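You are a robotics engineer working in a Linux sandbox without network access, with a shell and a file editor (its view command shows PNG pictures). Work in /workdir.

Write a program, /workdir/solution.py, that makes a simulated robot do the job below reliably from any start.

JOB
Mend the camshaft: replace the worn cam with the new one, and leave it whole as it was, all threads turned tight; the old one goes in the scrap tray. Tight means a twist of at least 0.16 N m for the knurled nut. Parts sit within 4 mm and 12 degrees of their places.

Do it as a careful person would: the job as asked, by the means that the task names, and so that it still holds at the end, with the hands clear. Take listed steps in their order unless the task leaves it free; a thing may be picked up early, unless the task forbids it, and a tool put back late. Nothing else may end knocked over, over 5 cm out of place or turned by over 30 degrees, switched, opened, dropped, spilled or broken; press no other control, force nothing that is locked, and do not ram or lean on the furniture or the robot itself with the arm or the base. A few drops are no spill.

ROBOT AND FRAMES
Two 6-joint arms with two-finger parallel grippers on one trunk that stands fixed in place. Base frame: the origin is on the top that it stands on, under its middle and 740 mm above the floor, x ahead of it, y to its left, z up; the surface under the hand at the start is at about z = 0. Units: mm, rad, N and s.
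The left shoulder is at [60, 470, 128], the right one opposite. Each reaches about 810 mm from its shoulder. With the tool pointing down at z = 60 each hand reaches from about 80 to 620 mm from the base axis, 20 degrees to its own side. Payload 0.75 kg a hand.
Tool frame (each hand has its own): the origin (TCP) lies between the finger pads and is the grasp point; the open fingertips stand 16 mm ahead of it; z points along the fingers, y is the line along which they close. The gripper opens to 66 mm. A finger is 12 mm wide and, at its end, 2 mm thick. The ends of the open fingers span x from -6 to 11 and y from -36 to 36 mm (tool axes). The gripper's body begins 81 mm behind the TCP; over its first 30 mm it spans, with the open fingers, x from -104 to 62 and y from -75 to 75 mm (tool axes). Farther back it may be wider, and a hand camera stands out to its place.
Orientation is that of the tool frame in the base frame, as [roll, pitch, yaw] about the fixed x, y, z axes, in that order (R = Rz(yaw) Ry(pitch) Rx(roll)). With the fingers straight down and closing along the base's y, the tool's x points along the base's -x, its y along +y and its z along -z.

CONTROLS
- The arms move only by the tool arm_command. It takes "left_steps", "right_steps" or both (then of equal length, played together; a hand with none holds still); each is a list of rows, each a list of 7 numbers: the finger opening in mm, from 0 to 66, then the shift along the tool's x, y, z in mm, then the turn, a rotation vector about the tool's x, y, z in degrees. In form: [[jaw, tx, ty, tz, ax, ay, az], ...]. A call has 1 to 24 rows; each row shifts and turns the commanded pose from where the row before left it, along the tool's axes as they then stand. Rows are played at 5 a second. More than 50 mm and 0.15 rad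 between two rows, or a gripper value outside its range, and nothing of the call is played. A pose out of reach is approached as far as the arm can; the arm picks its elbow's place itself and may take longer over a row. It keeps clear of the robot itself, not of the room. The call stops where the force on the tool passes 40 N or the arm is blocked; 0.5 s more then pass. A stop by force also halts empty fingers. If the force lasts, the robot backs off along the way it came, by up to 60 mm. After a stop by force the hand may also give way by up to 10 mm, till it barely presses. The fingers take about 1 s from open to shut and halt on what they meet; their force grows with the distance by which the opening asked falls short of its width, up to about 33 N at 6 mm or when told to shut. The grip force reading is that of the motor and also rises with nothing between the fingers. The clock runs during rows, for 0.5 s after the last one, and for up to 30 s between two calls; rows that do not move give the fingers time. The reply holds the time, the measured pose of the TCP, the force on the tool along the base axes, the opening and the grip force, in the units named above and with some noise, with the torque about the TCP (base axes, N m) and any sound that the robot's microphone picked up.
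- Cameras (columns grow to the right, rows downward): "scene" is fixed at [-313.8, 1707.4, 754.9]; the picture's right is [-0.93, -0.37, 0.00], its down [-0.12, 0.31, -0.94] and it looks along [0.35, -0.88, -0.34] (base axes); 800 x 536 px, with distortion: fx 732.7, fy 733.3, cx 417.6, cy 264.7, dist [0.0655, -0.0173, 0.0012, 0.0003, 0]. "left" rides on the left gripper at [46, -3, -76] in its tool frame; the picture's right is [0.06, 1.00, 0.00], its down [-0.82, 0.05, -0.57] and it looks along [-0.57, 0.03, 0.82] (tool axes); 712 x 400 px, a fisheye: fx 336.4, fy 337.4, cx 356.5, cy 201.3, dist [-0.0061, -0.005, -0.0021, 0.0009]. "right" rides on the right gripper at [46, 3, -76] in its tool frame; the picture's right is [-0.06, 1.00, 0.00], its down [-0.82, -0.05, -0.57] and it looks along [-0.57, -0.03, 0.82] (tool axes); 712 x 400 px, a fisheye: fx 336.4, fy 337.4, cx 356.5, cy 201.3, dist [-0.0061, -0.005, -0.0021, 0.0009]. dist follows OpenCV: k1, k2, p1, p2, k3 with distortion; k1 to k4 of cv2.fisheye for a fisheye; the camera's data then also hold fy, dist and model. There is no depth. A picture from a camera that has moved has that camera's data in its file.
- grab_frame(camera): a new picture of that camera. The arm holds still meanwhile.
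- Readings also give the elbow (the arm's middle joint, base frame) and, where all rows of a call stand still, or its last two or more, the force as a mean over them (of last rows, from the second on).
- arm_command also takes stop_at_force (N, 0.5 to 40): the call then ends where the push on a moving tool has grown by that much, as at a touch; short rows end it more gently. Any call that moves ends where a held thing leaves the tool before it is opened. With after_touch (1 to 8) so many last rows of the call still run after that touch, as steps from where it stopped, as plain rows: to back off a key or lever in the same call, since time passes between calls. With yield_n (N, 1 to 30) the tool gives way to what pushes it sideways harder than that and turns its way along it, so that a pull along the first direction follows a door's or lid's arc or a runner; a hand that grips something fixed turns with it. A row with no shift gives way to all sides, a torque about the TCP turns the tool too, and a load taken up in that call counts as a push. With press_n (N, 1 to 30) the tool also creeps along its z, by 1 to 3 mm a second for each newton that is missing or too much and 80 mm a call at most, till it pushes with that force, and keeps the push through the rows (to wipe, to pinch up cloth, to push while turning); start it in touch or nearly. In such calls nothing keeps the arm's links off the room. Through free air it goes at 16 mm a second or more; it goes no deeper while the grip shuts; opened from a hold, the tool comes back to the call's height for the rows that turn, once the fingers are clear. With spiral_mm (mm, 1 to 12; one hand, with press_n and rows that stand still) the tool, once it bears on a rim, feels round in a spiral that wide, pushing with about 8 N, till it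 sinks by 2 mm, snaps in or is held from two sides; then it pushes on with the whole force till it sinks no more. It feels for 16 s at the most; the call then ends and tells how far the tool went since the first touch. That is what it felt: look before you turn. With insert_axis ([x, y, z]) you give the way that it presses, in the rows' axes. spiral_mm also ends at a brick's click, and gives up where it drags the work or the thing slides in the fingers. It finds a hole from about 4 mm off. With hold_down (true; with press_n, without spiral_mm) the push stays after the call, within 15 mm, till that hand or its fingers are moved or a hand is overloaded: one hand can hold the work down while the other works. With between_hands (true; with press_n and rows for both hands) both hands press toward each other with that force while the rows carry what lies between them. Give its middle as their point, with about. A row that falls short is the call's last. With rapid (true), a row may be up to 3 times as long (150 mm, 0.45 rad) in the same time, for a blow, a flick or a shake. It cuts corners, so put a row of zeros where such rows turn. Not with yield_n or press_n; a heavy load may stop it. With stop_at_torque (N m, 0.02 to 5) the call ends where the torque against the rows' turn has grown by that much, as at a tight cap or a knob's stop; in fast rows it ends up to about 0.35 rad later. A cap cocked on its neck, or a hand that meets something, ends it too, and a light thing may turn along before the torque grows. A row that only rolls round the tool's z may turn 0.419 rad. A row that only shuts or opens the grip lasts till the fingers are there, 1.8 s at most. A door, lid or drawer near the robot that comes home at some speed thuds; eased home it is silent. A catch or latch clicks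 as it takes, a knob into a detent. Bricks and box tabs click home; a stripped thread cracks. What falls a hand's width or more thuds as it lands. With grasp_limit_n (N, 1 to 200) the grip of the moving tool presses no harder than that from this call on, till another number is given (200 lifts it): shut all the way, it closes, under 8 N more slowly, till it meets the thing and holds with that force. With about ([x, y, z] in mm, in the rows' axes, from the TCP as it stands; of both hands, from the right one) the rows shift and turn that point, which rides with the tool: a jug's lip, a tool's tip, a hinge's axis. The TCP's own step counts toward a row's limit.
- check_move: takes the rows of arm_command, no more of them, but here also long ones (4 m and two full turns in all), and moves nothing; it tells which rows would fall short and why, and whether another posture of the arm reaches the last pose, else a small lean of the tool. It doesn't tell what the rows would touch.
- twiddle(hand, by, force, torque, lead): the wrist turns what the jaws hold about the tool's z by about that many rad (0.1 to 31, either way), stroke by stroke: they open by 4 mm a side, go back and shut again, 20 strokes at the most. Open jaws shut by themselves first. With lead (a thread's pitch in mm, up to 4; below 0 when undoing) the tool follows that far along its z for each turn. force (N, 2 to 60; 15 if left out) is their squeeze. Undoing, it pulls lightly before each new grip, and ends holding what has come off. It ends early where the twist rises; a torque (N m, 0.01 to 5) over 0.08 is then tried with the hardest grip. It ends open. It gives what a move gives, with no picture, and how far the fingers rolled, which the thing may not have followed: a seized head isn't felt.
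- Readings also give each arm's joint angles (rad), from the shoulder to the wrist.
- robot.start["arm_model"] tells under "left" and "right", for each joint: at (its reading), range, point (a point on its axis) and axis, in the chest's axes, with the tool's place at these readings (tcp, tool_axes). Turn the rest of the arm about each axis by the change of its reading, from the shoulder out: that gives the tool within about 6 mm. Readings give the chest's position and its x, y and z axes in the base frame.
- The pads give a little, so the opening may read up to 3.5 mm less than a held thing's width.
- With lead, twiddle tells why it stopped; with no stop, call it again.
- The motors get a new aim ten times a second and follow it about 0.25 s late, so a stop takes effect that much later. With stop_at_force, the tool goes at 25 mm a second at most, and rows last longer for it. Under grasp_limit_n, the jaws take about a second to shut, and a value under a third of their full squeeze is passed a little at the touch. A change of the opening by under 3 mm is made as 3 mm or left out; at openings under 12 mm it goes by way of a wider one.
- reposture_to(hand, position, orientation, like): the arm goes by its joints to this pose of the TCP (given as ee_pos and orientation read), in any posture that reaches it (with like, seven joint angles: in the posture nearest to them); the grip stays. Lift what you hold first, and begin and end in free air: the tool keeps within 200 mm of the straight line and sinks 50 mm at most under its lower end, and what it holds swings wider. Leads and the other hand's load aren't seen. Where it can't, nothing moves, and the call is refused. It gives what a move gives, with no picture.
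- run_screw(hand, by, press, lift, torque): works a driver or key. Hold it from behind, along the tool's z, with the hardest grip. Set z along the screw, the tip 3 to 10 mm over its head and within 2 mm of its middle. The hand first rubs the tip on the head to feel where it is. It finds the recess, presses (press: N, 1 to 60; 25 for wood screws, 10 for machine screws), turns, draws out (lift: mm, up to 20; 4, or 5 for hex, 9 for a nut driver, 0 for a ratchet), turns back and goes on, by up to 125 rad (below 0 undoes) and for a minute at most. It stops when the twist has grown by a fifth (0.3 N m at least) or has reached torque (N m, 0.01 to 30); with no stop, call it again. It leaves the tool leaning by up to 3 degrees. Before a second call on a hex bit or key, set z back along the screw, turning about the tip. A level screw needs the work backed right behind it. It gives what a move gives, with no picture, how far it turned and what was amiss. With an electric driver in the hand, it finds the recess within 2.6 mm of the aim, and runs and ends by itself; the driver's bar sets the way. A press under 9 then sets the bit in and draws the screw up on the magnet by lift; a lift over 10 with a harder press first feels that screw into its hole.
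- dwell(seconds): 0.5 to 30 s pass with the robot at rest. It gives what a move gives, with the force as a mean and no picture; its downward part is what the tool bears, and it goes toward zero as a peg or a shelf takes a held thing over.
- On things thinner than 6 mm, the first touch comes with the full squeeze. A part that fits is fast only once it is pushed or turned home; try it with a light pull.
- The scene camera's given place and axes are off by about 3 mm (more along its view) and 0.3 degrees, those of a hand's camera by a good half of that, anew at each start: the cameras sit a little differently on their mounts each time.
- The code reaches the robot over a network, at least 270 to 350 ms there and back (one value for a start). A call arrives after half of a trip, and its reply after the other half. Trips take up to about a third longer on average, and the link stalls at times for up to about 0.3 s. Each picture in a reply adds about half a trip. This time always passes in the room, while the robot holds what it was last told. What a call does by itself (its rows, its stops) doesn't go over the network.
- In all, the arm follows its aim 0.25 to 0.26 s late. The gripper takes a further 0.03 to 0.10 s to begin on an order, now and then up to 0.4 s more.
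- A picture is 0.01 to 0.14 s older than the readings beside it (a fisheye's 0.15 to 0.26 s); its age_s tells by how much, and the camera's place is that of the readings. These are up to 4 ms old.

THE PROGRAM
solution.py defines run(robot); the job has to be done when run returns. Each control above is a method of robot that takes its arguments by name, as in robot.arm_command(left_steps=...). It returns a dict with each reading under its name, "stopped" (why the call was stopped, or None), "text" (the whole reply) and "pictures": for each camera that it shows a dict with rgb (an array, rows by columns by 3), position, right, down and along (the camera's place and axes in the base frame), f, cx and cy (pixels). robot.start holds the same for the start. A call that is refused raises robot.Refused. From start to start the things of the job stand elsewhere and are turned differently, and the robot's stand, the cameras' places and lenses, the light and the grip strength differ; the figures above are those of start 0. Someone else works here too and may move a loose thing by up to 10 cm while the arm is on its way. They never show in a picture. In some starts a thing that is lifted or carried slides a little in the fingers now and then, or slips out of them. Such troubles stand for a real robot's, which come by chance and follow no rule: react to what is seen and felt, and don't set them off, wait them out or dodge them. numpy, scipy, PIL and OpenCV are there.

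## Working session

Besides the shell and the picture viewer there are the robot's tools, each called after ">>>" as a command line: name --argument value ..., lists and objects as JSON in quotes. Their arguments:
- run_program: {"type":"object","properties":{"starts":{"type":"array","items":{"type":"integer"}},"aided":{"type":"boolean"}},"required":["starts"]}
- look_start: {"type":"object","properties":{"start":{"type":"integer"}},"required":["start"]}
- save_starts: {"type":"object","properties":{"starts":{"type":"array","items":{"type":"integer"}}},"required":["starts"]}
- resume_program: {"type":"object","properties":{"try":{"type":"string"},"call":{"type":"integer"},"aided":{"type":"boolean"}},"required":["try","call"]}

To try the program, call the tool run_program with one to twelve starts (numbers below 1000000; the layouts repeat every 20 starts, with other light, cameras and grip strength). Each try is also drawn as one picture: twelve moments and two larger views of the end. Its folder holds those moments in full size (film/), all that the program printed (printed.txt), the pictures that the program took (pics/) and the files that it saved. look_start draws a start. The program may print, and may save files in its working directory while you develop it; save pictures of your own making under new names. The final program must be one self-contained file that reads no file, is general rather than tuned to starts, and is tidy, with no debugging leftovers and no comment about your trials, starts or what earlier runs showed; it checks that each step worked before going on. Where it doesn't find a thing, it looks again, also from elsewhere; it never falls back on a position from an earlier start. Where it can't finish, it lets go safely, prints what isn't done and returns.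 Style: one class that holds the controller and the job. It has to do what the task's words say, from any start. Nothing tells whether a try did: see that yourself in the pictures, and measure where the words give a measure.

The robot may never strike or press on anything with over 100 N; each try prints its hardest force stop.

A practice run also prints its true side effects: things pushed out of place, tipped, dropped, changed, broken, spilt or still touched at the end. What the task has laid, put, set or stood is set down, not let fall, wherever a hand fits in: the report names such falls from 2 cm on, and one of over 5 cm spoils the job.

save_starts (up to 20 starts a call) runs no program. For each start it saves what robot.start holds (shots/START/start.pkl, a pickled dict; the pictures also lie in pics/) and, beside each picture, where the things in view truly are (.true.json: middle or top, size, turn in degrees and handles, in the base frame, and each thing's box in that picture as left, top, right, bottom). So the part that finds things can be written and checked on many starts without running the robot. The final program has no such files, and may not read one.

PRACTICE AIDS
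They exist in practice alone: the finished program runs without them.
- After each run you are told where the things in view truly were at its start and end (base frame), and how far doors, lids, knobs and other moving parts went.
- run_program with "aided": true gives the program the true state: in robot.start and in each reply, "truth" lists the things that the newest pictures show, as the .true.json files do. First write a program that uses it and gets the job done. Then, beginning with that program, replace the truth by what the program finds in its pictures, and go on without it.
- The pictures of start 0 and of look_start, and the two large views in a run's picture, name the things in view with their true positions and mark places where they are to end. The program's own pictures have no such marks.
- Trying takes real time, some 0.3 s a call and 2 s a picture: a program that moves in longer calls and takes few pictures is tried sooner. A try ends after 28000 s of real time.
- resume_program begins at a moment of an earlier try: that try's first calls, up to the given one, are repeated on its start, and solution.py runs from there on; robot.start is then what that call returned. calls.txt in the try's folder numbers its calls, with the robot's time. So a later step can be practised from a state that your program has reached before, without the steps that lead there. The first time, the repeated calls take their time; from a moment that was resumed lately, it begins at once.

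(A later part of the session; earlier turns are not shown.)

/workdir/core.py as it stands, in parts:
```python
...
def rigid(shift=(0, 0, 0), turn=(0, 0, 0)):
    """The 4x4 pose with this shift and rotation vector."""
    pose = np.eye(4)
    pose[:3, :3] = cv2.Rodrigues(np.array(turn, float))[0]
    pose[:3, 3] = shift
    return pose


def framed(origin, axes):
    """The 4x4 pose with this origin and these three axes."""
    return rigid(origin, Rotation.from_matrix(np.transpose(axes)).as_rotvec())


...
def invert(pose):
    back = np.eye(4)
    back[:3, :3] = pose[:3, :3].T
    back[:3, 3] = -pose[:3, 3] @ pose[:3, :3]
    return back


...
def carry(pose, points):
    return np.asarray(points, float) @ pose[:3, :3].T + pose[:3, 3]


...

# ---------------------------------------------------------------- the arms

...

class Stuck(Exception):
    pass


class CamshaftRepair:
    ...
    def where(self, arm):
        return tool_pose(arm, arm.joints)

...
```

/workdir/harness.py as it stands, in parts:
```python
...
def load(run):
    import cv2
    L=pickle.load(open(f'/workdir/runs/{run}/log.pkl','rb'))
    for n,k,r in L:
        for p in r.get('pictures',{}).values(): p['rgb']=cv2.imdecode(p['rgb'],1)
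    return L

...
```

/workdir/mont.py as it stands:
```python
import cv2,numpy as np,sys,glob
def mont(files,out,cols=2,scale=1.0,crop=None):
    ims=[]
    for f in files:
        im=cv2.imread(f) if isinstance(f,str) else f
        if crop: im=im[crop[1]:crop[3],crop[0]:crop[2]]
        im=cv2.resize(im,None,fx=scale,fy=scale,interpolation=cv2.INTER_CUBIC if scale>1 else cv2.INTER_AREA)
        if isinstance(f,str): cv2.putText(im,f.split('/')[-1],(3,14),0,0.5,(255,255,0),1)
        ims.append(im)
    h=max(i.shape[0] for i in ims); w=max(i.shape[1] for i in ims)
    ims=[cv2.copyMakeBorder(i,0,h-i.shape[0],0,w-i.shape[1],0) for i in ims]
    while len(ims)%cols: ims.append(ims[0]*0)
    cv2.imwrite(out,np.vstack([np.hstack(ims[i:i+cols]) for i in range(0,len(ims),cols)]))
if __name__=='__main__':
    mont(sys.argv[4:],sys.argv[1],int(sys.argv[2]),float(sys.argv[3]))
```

```bash
cd /workdir; ls runs/010_start28/pics/*.png | tr '\n' ' '; python3 mont.py v/a.jpg 3 0.75 $(ls runs/010_start28/pics/*.png | grep -v 000_ | head -15)
```

```text
runs/010_start28/pics/000_left.png runs/010_start28/pics/000_right.png runs/010_start28/pics/000_scene.png runs/010_start28/pics/005_left.png runs/010_start28/pics/007_right.png runs/010_start28/pics/010_right.png runs/010_start28/pics/012_right.png runs/010_start28/pics/015_right.png runs/010_start28/pics/017_right.png runs/010_start28/pics/020_left.png runs/010_start28/pics/022_left.png runs/010_start28/pics/025_left.png runs/010_start28/pics/027_left.png runs/010_start28/pics/030_left.png runs/010_start28/pics/032_left.png runs/010_start28/pics/035_left.png runs/010_start28/pics/037_left.png runs/010_start28/pics/049_left.png 
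```

View /workdir/v/a.jpg

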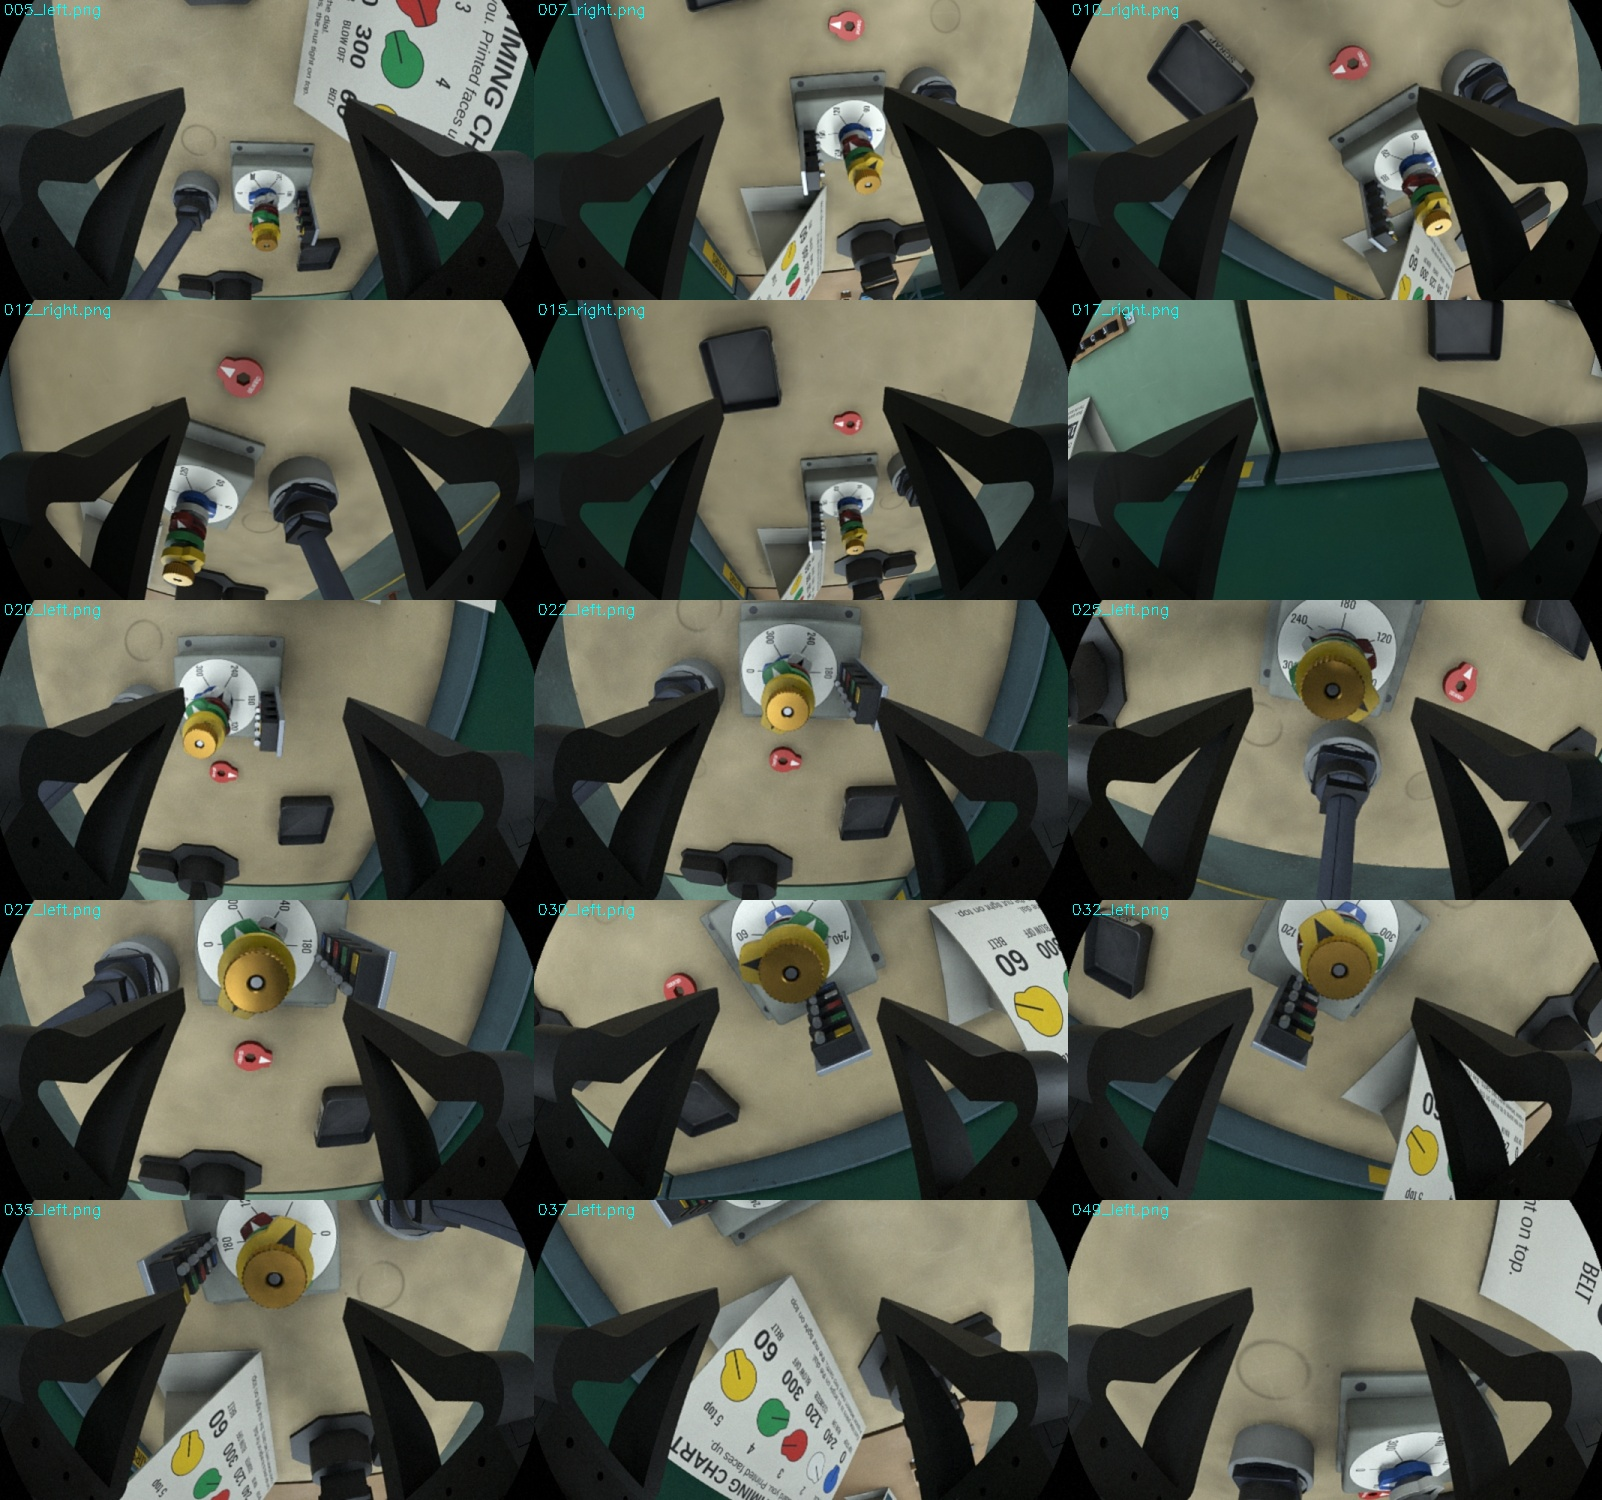

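```bash
cd /workdir; cat > t.py <<'E'
import pickle,numpy as np,cv2,glob
from harness import load
np.set_printoptions(precision=2,suppress=True,linewidth=220)
def tab(rgb):
    f=cv2.blur(rgb,(5,5))[::4,::4].reshape(-1,3).astype(float); f=f[(f[:,1]>60)&(f.max(1)<250)]
    c=np.log((f[:,[0,2]]+4)/(f[:,1:2]+4)); k=(c[:,0]>-0.08)&(c[:,0]<0.22)&(c[:,1]<-0.08)&(c[:,1]>-0.4)
    m=np.median(c[k],0); k=np.linalg.norm(c-m,axis=1)<0.05
    return np.median(c[k],0),np.percentile(f[k,1],[5,50,95]),k.sum(),c[k].std(0)
for run in ('010_start20','010_start33'):
  for h in ('left','right'):
    print(run,h,' '.join('%.2f,%.2f,%d'%(*tab(r['pictures'][h]['rgb'])[0],tab(r['pictures'][h]['rgb'])[1][1]) for n,k,r in load(run) if h in r['pictures']))
for s in range(20):
    st=pickle.load(open(f'shots/{s}/start.pkl','rb')); print(s,*[('%s %s %d %s'%tab(st['pictures'][h]['rgb'])) for h in ('left','right')])
E
python3 t.py
```

```text
010_start20 left 0.07,-0.18,139 0.06,-0.16,139 0.07,-0.17,140 0.07,-0.17,145 0.06,-0.16,163 0.07,-0.17,150 0.07,-0.18,130 0.07,-0.18,131 0.06,-0.16,147 0.06,-0.16,145 0.06,-0.17,145 0.06,-0.16,164
010_start20 right 0.07,-0.18,155 0.07,-0.17,151 0.07,-0.17,155 0.07,-0.17,173 0.07,-0.17,176 0.07,-0.17,160
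010_start33 left 0.06,-0.18,143 0.07,-0.19,140 0.07,-0.19,131 0.07,-0.19,132 0.07,-0.19,130 0.07,-0.20,119 0.07,-0.20,127 0.07,-0.19,143 0.07,-0.18,133 0.06,-0.18,150 0.06,-0.19,138 0.06,-0.19,139
010_start33 right 0.01,-0.16,137 0.01,-0.16,149 0.01,-0.17,131 0.01,-0.16,131 0.01,-0.16,157 0.01,-0.16,155
0 [ 0.07 -0.21] [ 94. 137. 189.] 5028 [0.01 0.02] [ 0.05 -0.2 ] [ 97. 130. 135.] 4260 [0.01 0.01]
1 [ 0.03 -0.17] [112.85 147.   166.  ] 2618 [0.01 0.01] [ 0.01 -0.19] [100.05 136.   154.  ] 5602 [0.01 0.01]
2 [ 0.09 -0.25] [ 84. 116. 140.] 5279 [0.01 0.01] [ 0.05 -0.24] [ 79. 107. 125.] 6182 [0.01 0.02]
3 [ 0.04 -0.18] [ 98. 136. 162.] 4917 [0.01 0.01] [ 0.03 -0.21] [ 95.9 131.  147. ] 4379 [0.01 0.01]
4 [ 0.09 -0.19] [ 96.4 134.  169. ] 4009 [0.01 0.02] [ 0.05 -0.21] [107. 151. 176.] 5496 [0.01 0.01]
5 [ 0.08 -0.16] [118.25 155.   171.  ] 4086 [0.01 0.01] [ 0.03 -0.11] [ 92. 130. 154.] 5741 [0.01 0.01]
6 [ 0.05 -0.22] [121. 154. 203.] 5139 [0.01 0.02] [ 0.01 -0.16] [124. 168. 186.] 4499 [0.01 0.01]
7 [ 0.06 -0.2 ] [ 95. 136. 172.] 6137 [0.01 0.02] [ 0.04 -0.2 ] [ 87. 124. 148.] 6376 [0.01 0.02]
8 [ 0.1  -0.26] [ 87. 117. 142.] 5081 [0.01 0.01] [ 0.07 -0.25] [ 77. 104. 127.] 5609 [0.01 0.01]
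9 [ 0.07 -0.2 ] [ 97.  131.  155.6] 4909 [0.01 0.02] [ 0.09 -0.21] [113. 158. 176.] 5820 [0.01 0.01]
10 [ 0.06 -0.22] [102. 143. 193.] 5814 [0.01 0.02] [ 0.07 -0.22] [117. 164. 183.] 5284 [0.01 0.01]
11 [ 0.01 -0.17] [106. 150. 206.] 6543 [0.01 0.02] [ 0.03 -0.21] [109. 152. 188.] 6125 [0.01 0.02]
12 [ 0.06 -0.21] [111. 144. 169.] 5351 [0.01 0.02] [ 0.06 -0.21] [117. 154. 177.] 6115 [0.01 0.01]
13 [ 0.03 -0.18] [101.35 146.   180.  ] 6828 [0.01 0.02] [ 0.   -0.17] [ 89. 127. 143.] 7337 [0.01 0.01]
14 [ 0.12 -0.24] [102. 153. 191.] 4842 [0.01 0.02] [ 0.12 -0.23] [122. 174. 202.] 5330 [0.01 0.01]
15 [ 0.05 -0.21] [108.6 139.  156. ] 6073 [0.01 0.01] [ 0.04 -0.22] [ 99. 138. 158.] 6183 [0.01 0.01]
16 [ 0.08 -0.2 ] [117. 166. 207.] 5993 [0.01 0.01] [ 0.07 -0.18] [ 98. 135. 156.] 6412 [0.01 0.01]
17 [ 0.03 -0.17] [106. 162. 201.] 6109 [0.01 0.02] [-0.01 -0.17] [103. 142. 167.] 4688 [0.01 0.01]
18 [ 0.19 -0.28] [108.  146.  198.4] 5453 [0.01 0.02] [-0.02 -0.16] [ 97. 130. 152.] 6230 [0.01 0.01]
19 [ 0.07 -0.2 ] [102. 133. 183.] 5095 [0.01 0.01] [ 0.06 -0.2 ] [ 97.9 127.  143. ] 4299 [0.01 0.01]
```

```bash
cd /workdir; cat > t.py <<'E'
import cv2,numpy as np
from mont import mont
def g(f,box,s=4,gam=0.6):
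    im=cv2.imread(f)[box[1]:box[3],box[0]:box[2]]; im=(255*(im/255.)**gam).astype('uint8'); return cv2.resize(im,None,fx=s,fy=s,interpolation=cv2.INTER_CUBIC)
mont([g('runs/010_start28/pics/049_left.png',(170,95,560,200)),g('runs/010_start28/pics/012_right.png',(170,95,560,200)),g('runs/010_start28/pics/022_left.png',(170,0,560,200),4,0.8)],'v/a.jpg',1)
im=cv2.imread('v/a.jpg'); cv2.imwrite('v/a.jpg',np.vstack([im[:420],im[800:1220],im[1600:]]))
E
python3 t.py
```

```text
(no output)
```

View /workdir/v/a.jpg

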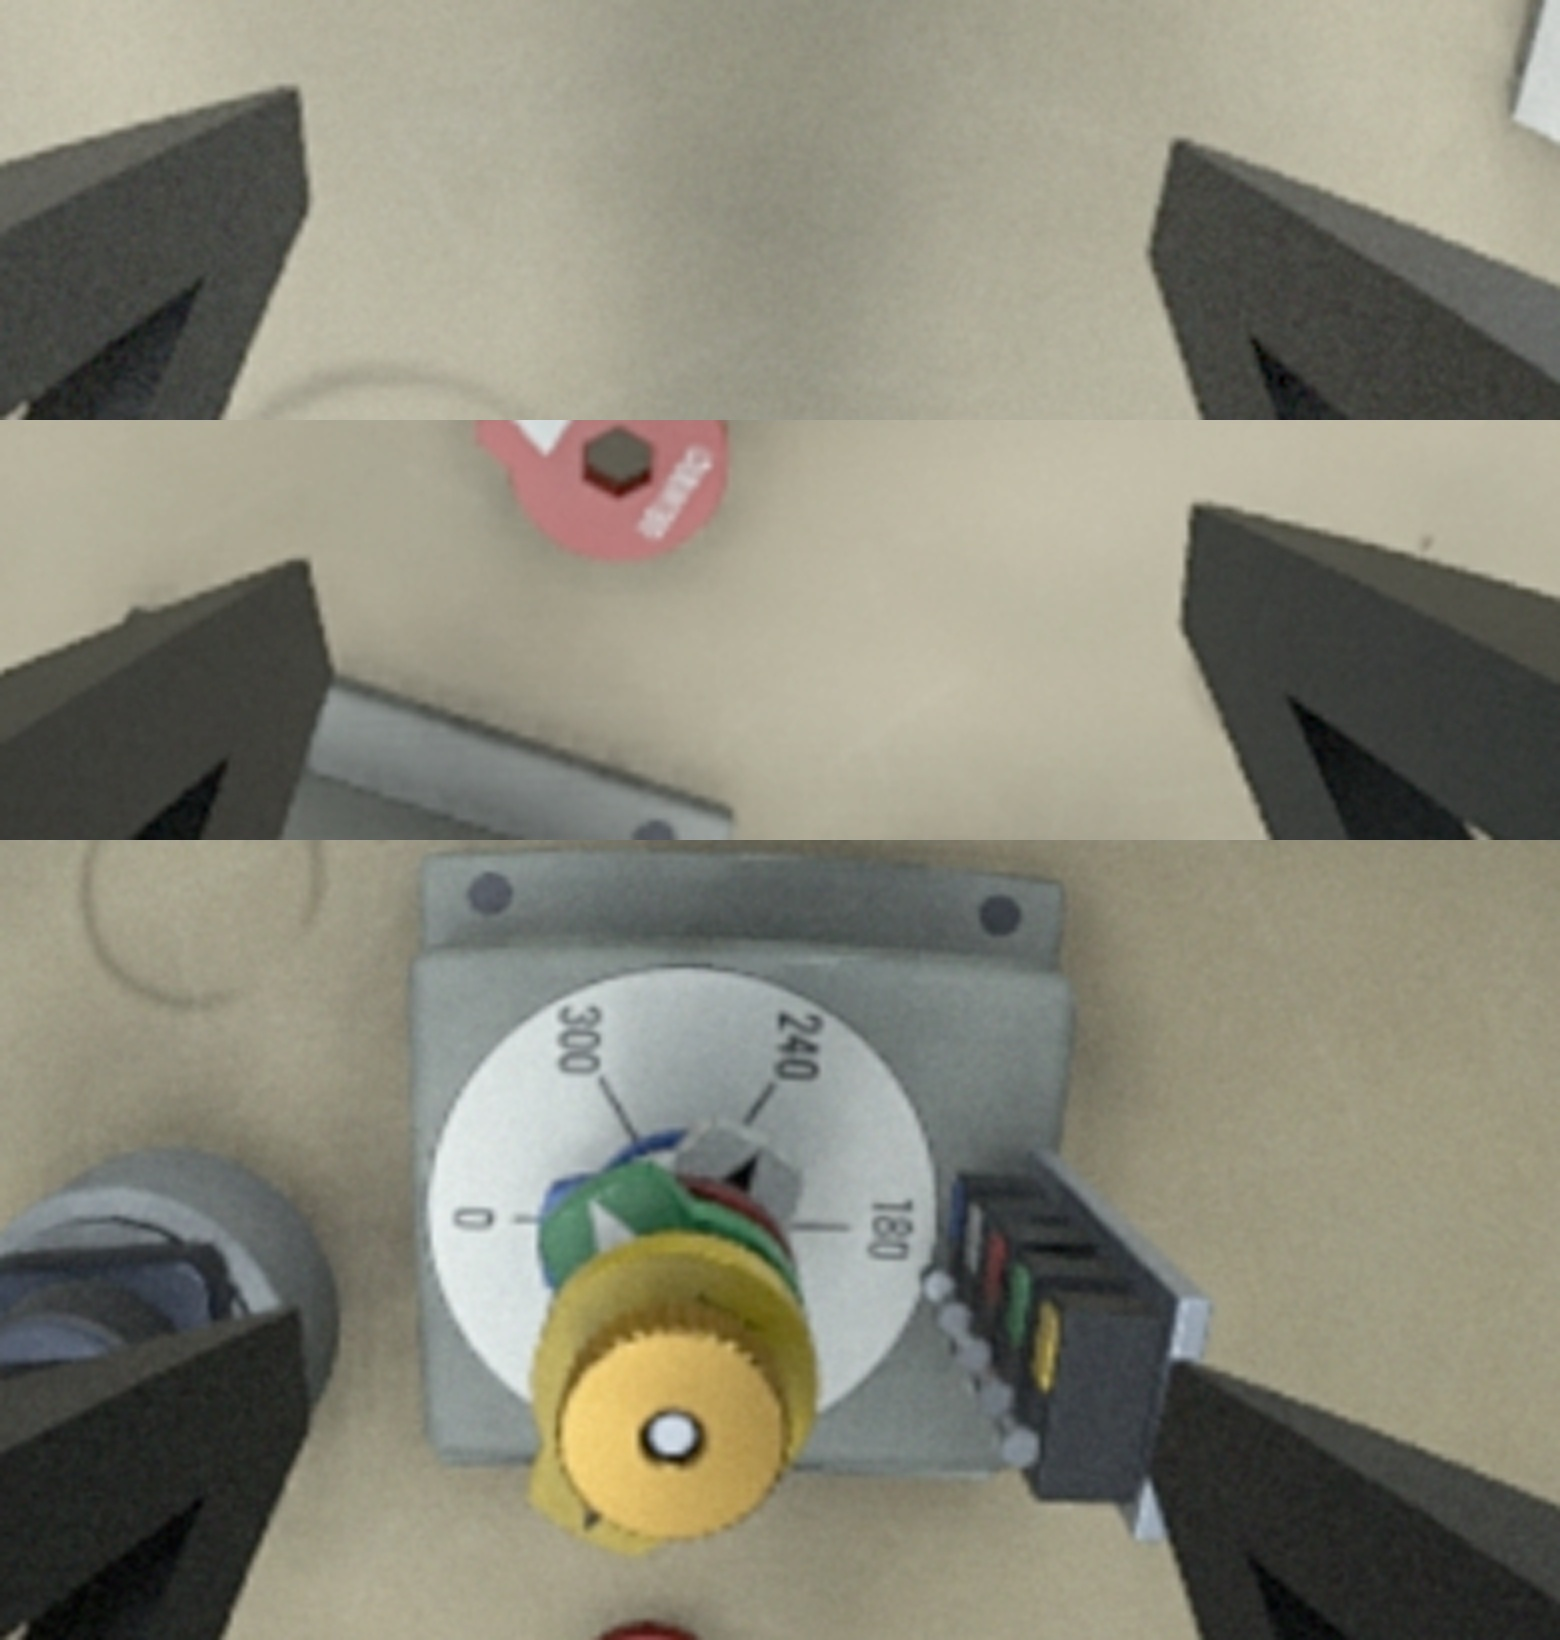

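```bash
cd /workdir; python3 - <<'E'
s=open('core.py').read()
i=s.index("# ---------------------------------------------------------------- the arms"); k=s.index("class Stuck")
open('p1_geom.py','w').write(s[:i]); open('p2_arms.py','w').write(s[i:k]); open('p5_ctrl.py','w').write(s[k:])
E
cat > build.py <<'E'
import glob
open('/workdir/core.py','w').write('\n\n\n'.join(open(f).read().strip('\n') for f in sorted(glob.glob('/workdir/p[0-9]_*.py')))+'\n')
E
cat > p3_vision.py <<'E'
# ---------------------------------------------------------------- pictures

def ramp(value, none, full):
    return np.clip((value - none) / (full - none), 0, 1)


def table_colour(rgb):
    """The commonest tan of a picture: all other colours are judged against it, whatever the light."""
    pixels = cv2.blur(rgb, (5, 5))[::4, ::4].reshape(-1, 3)
    pixels = pixels[(pixels[:, 1] > 60) & (pixels.max(1) < 250)]
    tints = np.log((pixels[:, ::2] + 4) / (pixels[:, 1:2] + 4))
    counts, reds, blues = np.histogram2d(*tints.T, (40, 35), ((-0.1, 0.3), (-0.43, -0.08)))
    warm_enough = reds[:-1, None] - blues[None, :-1] > 0.1
    peak = np.unravel_index(np.argmax(ndimage.gaussian_filter(counts, 1.5) * warm_enough), counts.shape)
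    tan = np.linalg.norm(tints - [reds[peak[0]], blues[peak[1]]], axis=1) < 0.05
    return np.median(pixels[tan], axis=0) if tan.any() else np.array([150.0, 142, 117])


def shades_of(tone):
    """For each colour that matters, how much each pixel looks like it (0 to 1)."""
    r, g, b = cv2.split(cv2.GaussianBlur(tone, (0, 0), 0.8))
    red, warm, light = np.log(r / g), np.log(r / b), (r + g + b) / 3
    tan = ramp(abs(red), 0.12, 0.06) * ramp(warm, -0.17, -0.07) * ramp(warm, 0.28, 0.14)
    plain = ramp(warm, -0.07, -0.17) * ramp(warm, -0.75, -0.55) * ramp(abs(red + 0.08), 0.3, 0.18)
    dark = ramp(light, 0.55, 0.35) * ramp(abs(red), 0.5, 0.3) * ramp(warm, 0.5, 0.25)
    return dict(
        table=tan * ramp(light, 0.3, 0.45), grey=plain * ramp(light, 0.35, 0.55), white=plain * ramp(light, 0.95, 1.35),
        dark=dark, steel=np.maximum(plain, dark), light=3 * np.log(np.minimum(np.minimum(r, g), b)),
        red=ramp(red, 0.25, 0.5) * ramp(np.log(g / b), 0.4, 0.2), green=ramp(red, -0.25, -0.5),
        golden=ramp(np.log(g / b), 0.12, 0.4) * ramp(red, -0.25, -0.1))


def project(view, points):
    """Pixels of points that are given in the camera's frame."""
    off = np.hypot(points[..., 0], points[..., 1]) + 1e-9
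    angle = np.minimum(np.arctan2(off, points[..., 2]), 1.5)
    bent = angle * np.polyval([*view.dist[::-1], 1], angle * angle)
    return points[..., :2] * (bent / off)[..., None] * view.focus + view.centre


def sample(image, pixels, outside=0):
    grid = pixels.reshape(-1, pixels.shape[-2], 2).astype(np.float32)
    values = cv2.remap(image, grid, None, cv2.INTER_LINEAR, borderValue=(outside,) * 4)
    return values.reshape(pixels.shape[:-1] + image.shape[2:])


def cover(view, corners, margin=3):
    """Mark what a convex body, given by its corners in the camera's frame, hides."""
    mask = np.zeros(view.clear.shape, np.uint8)
    for low, high in zip(*[np.linspace(*corners, 7)[first:first + 6] for first in (0, 1)]):
        pixels = project(view, np.vstack([low, high, (low + np.roll(low, 1, 0)) / 2, (high + np.roll(high, 1, 0)) / 2]))
        cv2.fillConvexPoly(mask, cv2.convexHull(pixels.round().astype(np.int32)), 1)
    view.clear[cv2.dilate(mask, np.ones((2 * margin + 1,) * 2)) > 0] = 0


def make_view(picture, tool, width):
    """A picture made ready for the searches. `tool` is the tool's pose in the camera's frame."""
    rgb = picture["rgb"].astype(np.float32)
    tone = ((rgb + 8) / (table_colour(rgb) + 8)).astype(np.float32)
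    view = Record(tone=tone, shades=shades_of(tone), focus=np.array([picture["f"], picture["fy"]]),
                  centre=np.array([picture["cx"], picture["cy"]]), dist=np.array(picture["dist"]))
    rows, columns = np.indices(rgb.shape[:2])
    view.clear = (np.hypot(columns - view.centre[0], rows - view.centre[1]) < view.focus[0]).astype(np.float32)
    for side in (-1, 1):
        cover(view, carry(tool, (FINGER + [0, width / 2, 0]) * [1, side, 1]))
    return view


def support(view, patches, pose, trials):
    """How well the picture bears out a thing's coloured patches, for trial steps away from a pose (camera frame)."""
    turns = pose[:3, :3] @ Rotation.from_rotvec(trials[:, 3:]).as_matrix()
    shifts = carry(pose, trials[:, :3])
    total = np.zeros(len(trials))
    for points, shade, weight in patches:
        if len(points):
            pixels = project(view, points @ turns.transpose(0, 2, 1) + shifts[:, None])
            likeness = 0.3 + (view.shades[shade] - 0.3) * view.clear
            total += weight * sample(likeness, pixels, 0.3).mean(1)
    return total / sum(max(weight, 0) for _, _, weight in patches)


def stepped(pose, step):
    return pose @ rigid(step[:3], step[3:])


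def home_in(view, patches, pose, spread):
    """The step from a pose at which the patches fit best, by rounds of trials drawn from its covariance."""
    draw, mean, scatter = np.random.default_rng(0), np.zeros(6), spread
    stiffness = np.linalg.inv(spread)
    for _ in range(7):
        trials = draw.multivariate_normal(mean, scatter, 400, method="eigh")
        score = support(view, patches, pose, trials) - 0.004 * ((trials @ stiffness) * trials).sum(1)
        best = trials[np.argsort(-score)[:40]]
        mean, scatter = best.mean(0), 1.3 * np.cov(best.T) + 0.002 * spread
    return mean


def edge_offsets(view, pixels, normals, shade, reach):
    """How far along its outward normal each edge point is seen (nan: not at all). No shade means a thin dark line."""
    along = np.arange(-reach - 4, reach + 4.1, 0.5)
    lines = pixels[:, None] + normals[:, None] * along[:, None]
    beside = normals[:, None, ::-1] * [1, -1]
    tone = np.mean([sample(view.tone, lines + side * beside) for side in (-1, 0, 1)], axis=0)
    likeness = sample(view.shades[shade or "light"], lines)
    inner, outer = np.roll(likeness, 5, 1), np.roll(likeness, -5, 1)
    if shade:
        slope = np.linalg.norm(ndimage.gaussian_filter1d(tone, 1.5, axis=1, order=1), axis=2)
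        strength = slope * ramp(inner - outer, 0.1, 0.35)
    else:
        dip = ndimage.gaussian_filter1d(tone.mean(2), 1.5, axis=1, order=2)
        strength = 2 * dip * ramp(np.minimum(inner, outer) - likeness, 0.05, 0.2)
    peak = np.argmax((strength * (1 - 0.5 * (along / (reach + 4)) ** 2))[:, 8:-8], axis=1) + 8
    rows = np.arange(len(peak))
    before, top, after = (strength[rows, peak + shift] for shift in (-1, 0, 1))
    offset = along[peak] + 0.25 * (before - after) / np.minimum(before - 2 * top + after, -1e-6)
    found = (top > 0.012) & (top >= np.maximum(before, after)) & (sample(view.clear, lines)[rows, peak] > 0.99)
    return np.where(found, offset, np.nan)


def fit_edges(view, outline, pose, spread, step=None, reaches=(7, 4, 3, 2)):
    """Fit a thing's edges to the picture.

    `outline(eye)` lists the edges that show from a place in the thing's frame, as points, outward directions and
    the shade inside. `pose` (camera frame) and its covariance `spread` tell what is known before.
    """
    step = np.zeros(6) if step is None else step.copy()
    stiffness, nudges = np.linalg.inv(spread), np.diag([0.1] * 3 + [1e-3] * 3)
    for reach in reaches:
        now, slopes, offsets = stepped(pose, step), [np.zeros((0, 6))], [np.zeros(0)]
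        for points, tangents, outward, shade in outline(invert(now)[:3, 3]):
            if not len(points):
                continue
            pixels = project(view, carry(now, points))
            normals = (project(view, carry(now, points + 0.1 * tangents)) - pixels)[:, ::-1] * [1, -1]
            normals *= np.sign(((project(view, carry(now, points + 0.1 * outward)) - pixels) * normals).sum(1))[:, None]
            normals /= np.linalg.norm(normals, axis=1)[:, None] + 1e-12
            shown = (sample(view.clear, pixels + 3 * normals) > 0.99) & (sample(view.clear, pixels - 3 * normals) > 0.99)
            moves = [((project(view, carry(stepped(pose, step + nudge), points)) - pixels) * normals).sum(1) / nudge.sum()
                     for nudge in nudges]
            slopes.append(np.transpose(moves)[shown])
            offsets.append(edge_offsets(view, pixels, normals, shade, reach)[shown])
        slopes, offsets = np.vstack(slopes), np.concatenate(offsets)
        sought, found = len(offsets), np.isfinite(offsets)
        slopes, offsets, change = slopes[found], offsets[found], np.zeros(6)
        for scale in np.geomspace(reach, reach / 5, 8):
            weights = 1 / (1 + ((offsets - slopes @ change) / scale) ** 2) ** 2 / 0.6 ** 2
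            knowledge = slopes.T @ (slopes * weights[:, None])
            change = np.linalg.solve(knowledge + stiffness, slopes.T @ (weights * offsets) - stiffness @ step)
        step += change
    good = int((abs(offsets - slopes @ change) < 0.8).sum())
    return Record(pose=stepped(pose, step), step=step, knowledge=knowledge, good=good, share=good / max(sought, 1))
E
cat > p4_shapes.py <<'E'
# ---------------------------------------------------------------- what the things look like

UP = np.array([0.0, 0, 1])
# One finger from its tip back, y counted outward from the pad (tool frame).
FINGER = np.array([[[-6.5, 0, 16], [6.5, 0, 16], [6.5, 3, 16], [-6.5, 3, 16]],
                   [[-34, 0, -48], [32, 0, -48], [32, 34, -48], [-34, 34, -48]]], float)
# The housing's frame stands on the table under the shaft, with x toward the column of switches.
DIAL_RADIUS, DIAL_HEIGHT = 58.7, 50.5
FLANGE = ((-62.0, -85.7, 0), (86.0, 85.7, 5))
BODY = ((-62.0, -64, 5), (84, 64, 50))
SWITCHES = ((52.0, -16, 50), (79, 16, 158))
PLATE = ((80.0, -21.8, 50), (85.0, 21.8, 158))
STACK = ((-25.0, -25, 60), (25, 25, 172))


def ring(radius, height, count=24):
    angles = np.linspace(0, 2 * np.pi, count, endpoint=False)
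    return np.c_[radius * np.cos(angles), radius * np.sin(angles), np.full(count, float(height))]


def rectangle(box, height, margin=0.0, spacing=8.0):
    """Points along the sides of a box's footprint, and their outward directions."""
    (x0, y0, _), (x1, y1, _) = box
    corners = np.array([[x0, y0], [x1, y0], [x1, y1], [x0, y1]]) + margin * np.array([[-1, -1], [1, -1], [1, 1], [-1, 1]])
    points, outward = [], []
    for first, second in zip(corners, np.roll(corners, -1, 0)):
        length = np.linalg.norm(second - first)
        count = max(int(length / spacing), 2)
        points.append(np.c_[np.linspace(first, second, count + 2)[1:-1], np.full(count, float(height))])
        outward.append(np.tile(np.cross([*(second - first) / length, 0], UP), (count, 1)))
    return np.vstack(points), np.vstack(outward)


def unhidden(eye, points, boxes, margin=1.5):
    """Which points can be seen from the eye past these boxes."""
    free = np.ones(len(points), bool)
    rays = eye - points + 1e-9
    for low, high in boxes:
        first, second = (np.subtract(low, margin) - points) / rays, (np.add(high, margin) - points) / rays
        free &= np.maximum(first, second).min(1) < np.maximum(np.minimum(first, second).max(1), 0)
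    return free


def edge(points, outward, shade, shown=slice(None), tangents=None):
    tangents = np.cross(UP, outward) if tangents is None else tangents
    return points[shown], tangents[shown], outward[shown], shade


def silhouette(eye, points, outward, bottom, top):
    """Lift the points of an upright body's footprint to the height at which the eye sees its outline."""
    facing = ((eye - points) * outward).sum(1) > 0
    return np.c_[points[:, :2], np.where(facing == (eye[2] > top), bottom, top)]


def housing_outline(eye):
    tall = [STACK, SWITCHES, PLATE]
    rim = ring(DIAL_RADIUS, DIAL_HEIGHT, 90)
    spokes = np.vstack([ring(radius, DIAL_HEIGHT, 6) for radius in np.arange(26, 37, 2)])
    across = np.cross(UP, spokes) / np.hypot(*spokes[:, :2].T)[:, None]
    flange, flange_out = rectangle(FLANGE, 0, spacing=6)
    flange = silhouette(eye, flange, flange_out, 0, FLANGE[1][2])
    plate, plate_out = rectangle(PLATE, PLATE[1][2], spacing=2)
    far = (((eye - plate) * plate_out).sum(1) < 0) & (plate_out[:, 0] > -0.5)
    stud = ring(3.08, 171.4, 14)
    return [edge(rim, ring(1, 0, 90), "light", unhidden(eye, rim, tall)),
            edge(spokes, across, None, unhidden(eye, spokes, tall)),
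            edge(flange, flange_out, "grey", unhidden(eye, flange, tall + [BODY]) & (flange_out[:, 1] != 0)),
            edge(plate, plate_out, "grey", far & unhidden(eye, plate, [STACK])),
            edge(stud, ring(1, 0, 14), "grey", np.full(14, np.hypot(*eye[:2]) < 0.7 * (eye[2] - 171)))]


def housing_patches(eye=None):
    """Patches of the whole, assembled unit; with an eye, only those that it sees."""
    tall = [STACK, SWITCHES, PLATE]
    around = np.vstack([rectangle(FLANGE, 0, margin, 22)[0] for margin in (7, 22)])
    patches = [(np.vstack([ring(43, DIAL_HEIGHT, 16), ring(55, DIAL_HEIGHT)]), "white", 3, tall),
               (ring(63, DIAL_HEIGHT), "white", -1, tall), (ring(63, DIAL_HEIGHT), "grey", 1, tall),
               (rectangle(FLANGE, 5, -6, 22)[0], "grey", 2, tall), (around, "table", 2, tall + [BODY]),
               (rectangle(SWITCHES, 158, -8, 5)[0] + [3, 0, 0], "dark", 1, [STACK]),
               (np.vstack([ring(13, 173, 10), ring(20, 154, 12)]), "golden", 2, [])]
    return [(points if eye is None else points[unhidden(eye, points, boxes, 0)], shade, weight)
            for points, shade, weight, boxes in patches]
E
python3 build.py
cat > dbg.py <<'E'
from core import *
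import core
from mont import mont
np.set_printoptions(precision=2,suppress=True,linewidth=220)
def overlay(pic,view,items,s=2,box=None):
    im=pic['rgb'][...,::-1].copy()
    im[cv2.morphologyEx(view.clear,cv2.MORPH_GRADIENT,np.ones((2,2)))>0]=(255,0,255)
    im=cv2.resize(im,None,fx=s,fy=s,interpolation=cv2.INTER_CUBIC)
    for pose,pts,col in items:
        for u in project(view,carry(pose,pts)):
            if abs(u).max()<3000: cv2.circle(im,tuple(np.round(((u+.5)*s-.5)*16).astype(int)),16,col,-1,cv2.LINE_AA,4)
    if box is not None:
        c=project(view,box[0][:3,3]); x,y=int(np.clip(c[0]-box[1]/2,0,712-box[1])*s),int(np.clip(c[1]-box[2]/2,0,400-box[2])*s); im=im[y:y+int(box[2]*s),x:x+int(box[1]*s)]
    return im
def outl(outline,pose): return np.vstack([e[0] for e in outline(invert(pose)[:3,3])])
def campose(p): return framed(p['position'],[p['right'],p['down'],p['along']])
class Fake:
    def __init__(s,start): s.start=start
E
cat > t.py <<'E'
from dbg import *
from harness import load
import pickle,time
ims=[]
for run in ('010_start28',):
    L=load(run); j=CamshaftRepair(Fake(L[0][2]))
    for n,k,r in [l for l in L if l[0]=='grab_frame'][:12:2]:
        a=getattr(j,k['camera']); p=r['pictures'][a.hand]; t=time.time(); v=make_view(p,invert(a.mount),66); print(time.time()-t)
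        S=v.shades; c=S['table'][...,None]*[60,90,110]+S['grey'][...,None]*[128,128,128]+S['white'][...,None]*[127,127,127]+S['red'][...,None]*[0,0,255]+S['green'][...,None]*[0,200,0]+S['golden'][...,None]*[0,220,255]+S['dark'][...,None]*[120,0,0]
        ims+=[overlay(p,v,[],1),np.clip(c,0,255).astype('uint8')]
mont(ims,'v/a.jpg',4,0.6)
E
python3 t.py
```

```text
0.0312197208404541
0.029139280319213867
0.023259401321411133
0.0179135799407959
0.01739811897277832
0.0154571533203125
```

View /workdir/v/a.jpg

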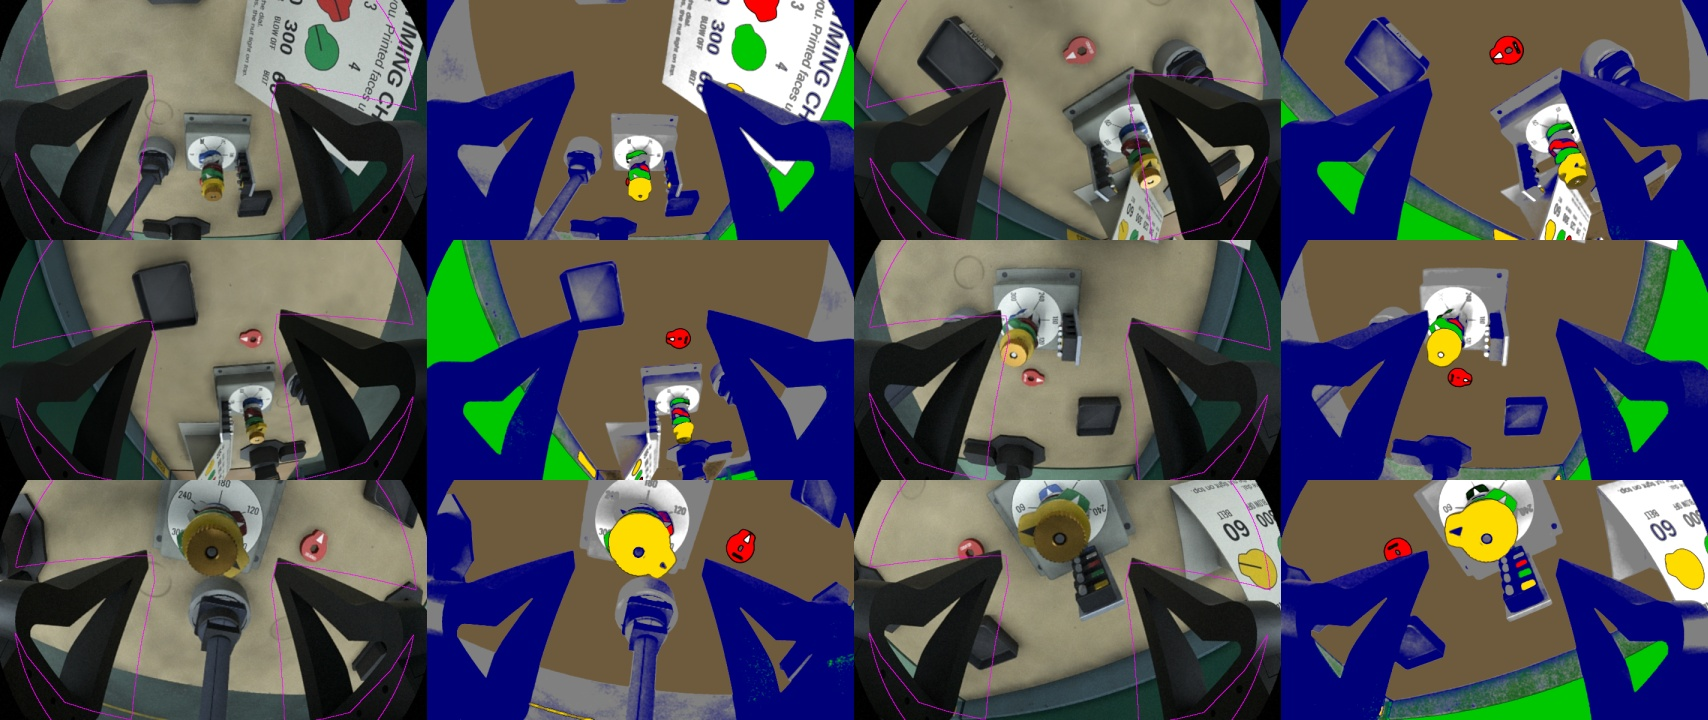

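```bash
cd /workdir; cat > t.py <<'E'
from dbg import *
import pickle
from scipy.optimize import least_squares
V=[]
for s in range(20):
    st=pickle.load(open(f'shots/{s}/start.pkl','rb')); j=CamshaftRepair(Fake(st))
    for a in (j.left,j.right):
        p=st['pictures'][a.hand]; v=make_view(p,invert(a.mount),66); v.clear[:]=1; V.append((v,invert(a.mount),p,a.hand,st[a.hand+'_width']))
print(np.mean([invert(v[1])[:3,3] for v in V if v[3]=='left'],0),np.std([invert(v[1])[:3,3] for v in V if v[3]=='left'],0),set(v[4] for v in V))
def mk(P):
    x0,x1,sf,sx,sy,t=P
    def outline(eye):
        E=[]; d=np.linspace(2,22,11)[:,None]
        for sd in (-1,1):
            m=np.array([1,sd,1])
            def e(pts,tan,out): E.append((pts*m,np.tile(tan*m,(len(pts),1)),np.tile(out*m,(len(pts),1)),'dark'))
            e(np.linspace([-4,33,16],[4,33,16],8),np.array([1.,0,0]),np.array([0,-1.,0]))
            a=np.array([-sf,0,-1.]); e([x0,33,16]+d*a,a,np.array([0,-1.,0])+[-1,0,0])
            a=np.array([sx,sy,-1.]); e([x1,33+t,16]+d*a,a,np.array([1.,0,0]))
        return E
    return outline
P=np.array([-6,6,0.3,0.3,0.4,2.]); C=np.diag([2,2,2,.004,.004,.004])**2
for it in range(5):
    o=mk(P); F=[fit_edges(v,o,T,C,reaches=(14,8,4,3,2)) for v,T,p,h,w in V]
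    S=np.array([f.step for f in F]); sh=np.array([f.share for f in F]); print(P,'share',np.median(sh),sh.min(),'mean',S.mean(0)[:3],'sd',S.std(0)[:3])
    M=[]
    for (v,T,p,h,w),f in zip(V,F):
        mm=[]
        for pts,tan,out,_ in o(None):
            px=project(v,carry(f.pose,pts)); n=(project(v,carry(f.pose,pts+0.1*tan))-px)[:,::-1]*[1,-1]; n*=np.sign(((project(v,carry(f.pose,pts+0.1*out))-px)*n).sum(1))[:,None]; n/=np.linalg.norm(n,axis=1)[:,None]
            off=edge_offsets(v,px,n,'dark',6); mm.append((px+n*off[:,None],n))
        M.append((np.vstack([m[0] for m in mm]),np.vstack([m[1] for m in mm])))
    def res(z):
        Q=P.copy(); Q[[0,1,2,3]]=z[:4]; pts=np.vstack([e[0] for e in mk(Q)(None)]); r=[]
        for i,((v,T,p,h,w),(m,n)) in enumerate(zip(V,M)):
            d=z[4+3*i:][:3]; r+= [np.nan_to_num(((project(v,carry(T,pts+d))-m)*n).sum(1)),d*0.3]
        return np.concatenate(r)
    z=least_squares(res,np.r_[P[:4],S[:,:3].ravel()],loss='soft_l1',f_scale=0.3,max_nfev=6).x; P[:4]=z[:4]
print(S[::2,:3].mean(0),S[1::2,:3].mean(0))
mont([overlay(p,v,[(f.pose,outl(o,f.pose),(0,255,255))],2)[150:450,200:1200] for (v,T,p,h,w),f in list(zip(V,F))[:3]],'v/a.jpg',1)
E
python3 t.py
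```

```text
[ 46.52  -2.84 -76.76] [0.33 0.37 0.17] {65.9, 66.0, 66.1}
[-6.   6.   0.3  0.3  0.4  2. ] share 0.25 0.15 mean [ 2.55  0.01 -3.82] sd [1.61 1.19 2.55]
[-6.    6.03  0.17  0.27  0.4   2.  ] share 0.45 0.35 mean [ 2.83 -0.19 -3.67] sd [1.7  1.33 2.26]
[-5.93  6.53  0.16  0.2   0.4   2.  ] share 0.6166666666666667 0.4 mean [ 2.58 -0.45 -1.98] sd [1.63 1.41 2.23]
[-4.2   5.94  0.17  0.21  0.4   2.  ] share 0.9583333333333333 0.7333333333333333 mean [ 2.55 -0.34 -0.55] sd [1.36 1.33 1.72]
[-1.11  8.79  0.17  0.21  0.4   2.  ] share 0.8833333333333333 0.7 mean [-0.37 -0.33 -0.32] sd [1.36 1.33 1.75]
[-0.31 -0.41  0.14] [-0.44 -0.25 -0.79]
```

```bash
cd /workdir; python3 - <<'E'
s=open('t.py').read()
s=s.replace("P=np.array([-6,6,0.3,0.3,0.4,2.])","P=np.array([-1.5,8.4,0.17,0.17,0.33,2.])").replace("Q[[0,1,2,3]]=z[:4]","Q[[0,1,2,4]]=z[:4]").replace("np.r_[P[:4],S","np.r_[P[[0,1,2,4]],S").replace("P[:4]=z[:4]","P[[0,1,2,4]]=z[:4]").replace("np.linspace([-4,33,16],[4,33,16],8)","np.linspace([0,33,16],[7,33,16],8)").replace("range(5)","range(3)")
s=s[:s.index("mont([")]
s+='''
core.FINGER=np.array([[[-2,0,16.3],[9,0,16.3],[9,2.5,16.3],[-2,2.5,16.3]],[[-14,0,-48],[21,0,-48],[21,25,-48],[-14,25,-48]]],float)
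ims=[]
for (v,T,p,h,w),f in list(zip(V,F))[:2]:
    v=make_view(p,f.pose,66); p=dict(p,rgb=(255*(p['rgb']/255)**0.6).astype('uint8')); ims.append(overlay(p,v,[(f.pose,outl(o,f.pose),(0,255,255))],1))
import json
for n,w in ((157,32),(154,46)):
    p=dict(V[0][2],rgb=cv2.imread(f'runs/003_start0/pics/{n}_left.png')[...,::-1]); v=make_view(p,F[0].pose,w); p['rgb']=(255*(p['rgb']/255)**0.6).astype('uint8'); ims.append(overlay(p,v,[],1))
mont(ims,'v/a.jpg',2)
'''
open('t.py','w').write(s)
E
python3 t.py
```

```text
[ 46.52  -2.84 -76.76] [0.33 0.37 0.17] {65.9, 66.0, 66.1}
[-1.5   8.4   0.17  0.17  0.33  2.  ] share 0.7 0.5666666666666667 mean [ 0.13 -0.33 -0.17] sd [1.34 1.34 1.79]
[-1.5   8.41  0.17  0.17  0.4   2.  ] share 0.7666666666666667 0.6166666666666667 mean [ 0.19 -0.33 -0.16] sd [1.34 1.34 1.78]
[-1.52  8.34  0.18  0.17  0.49  2.  ] share 0.95 0.75 mean [ 0.2  -0.33 -0.23] sd [1.37 1.34 1.77]
[ 0.27 -0.4   0.23] [ 0.13 -0.26 -0.7 ]
```

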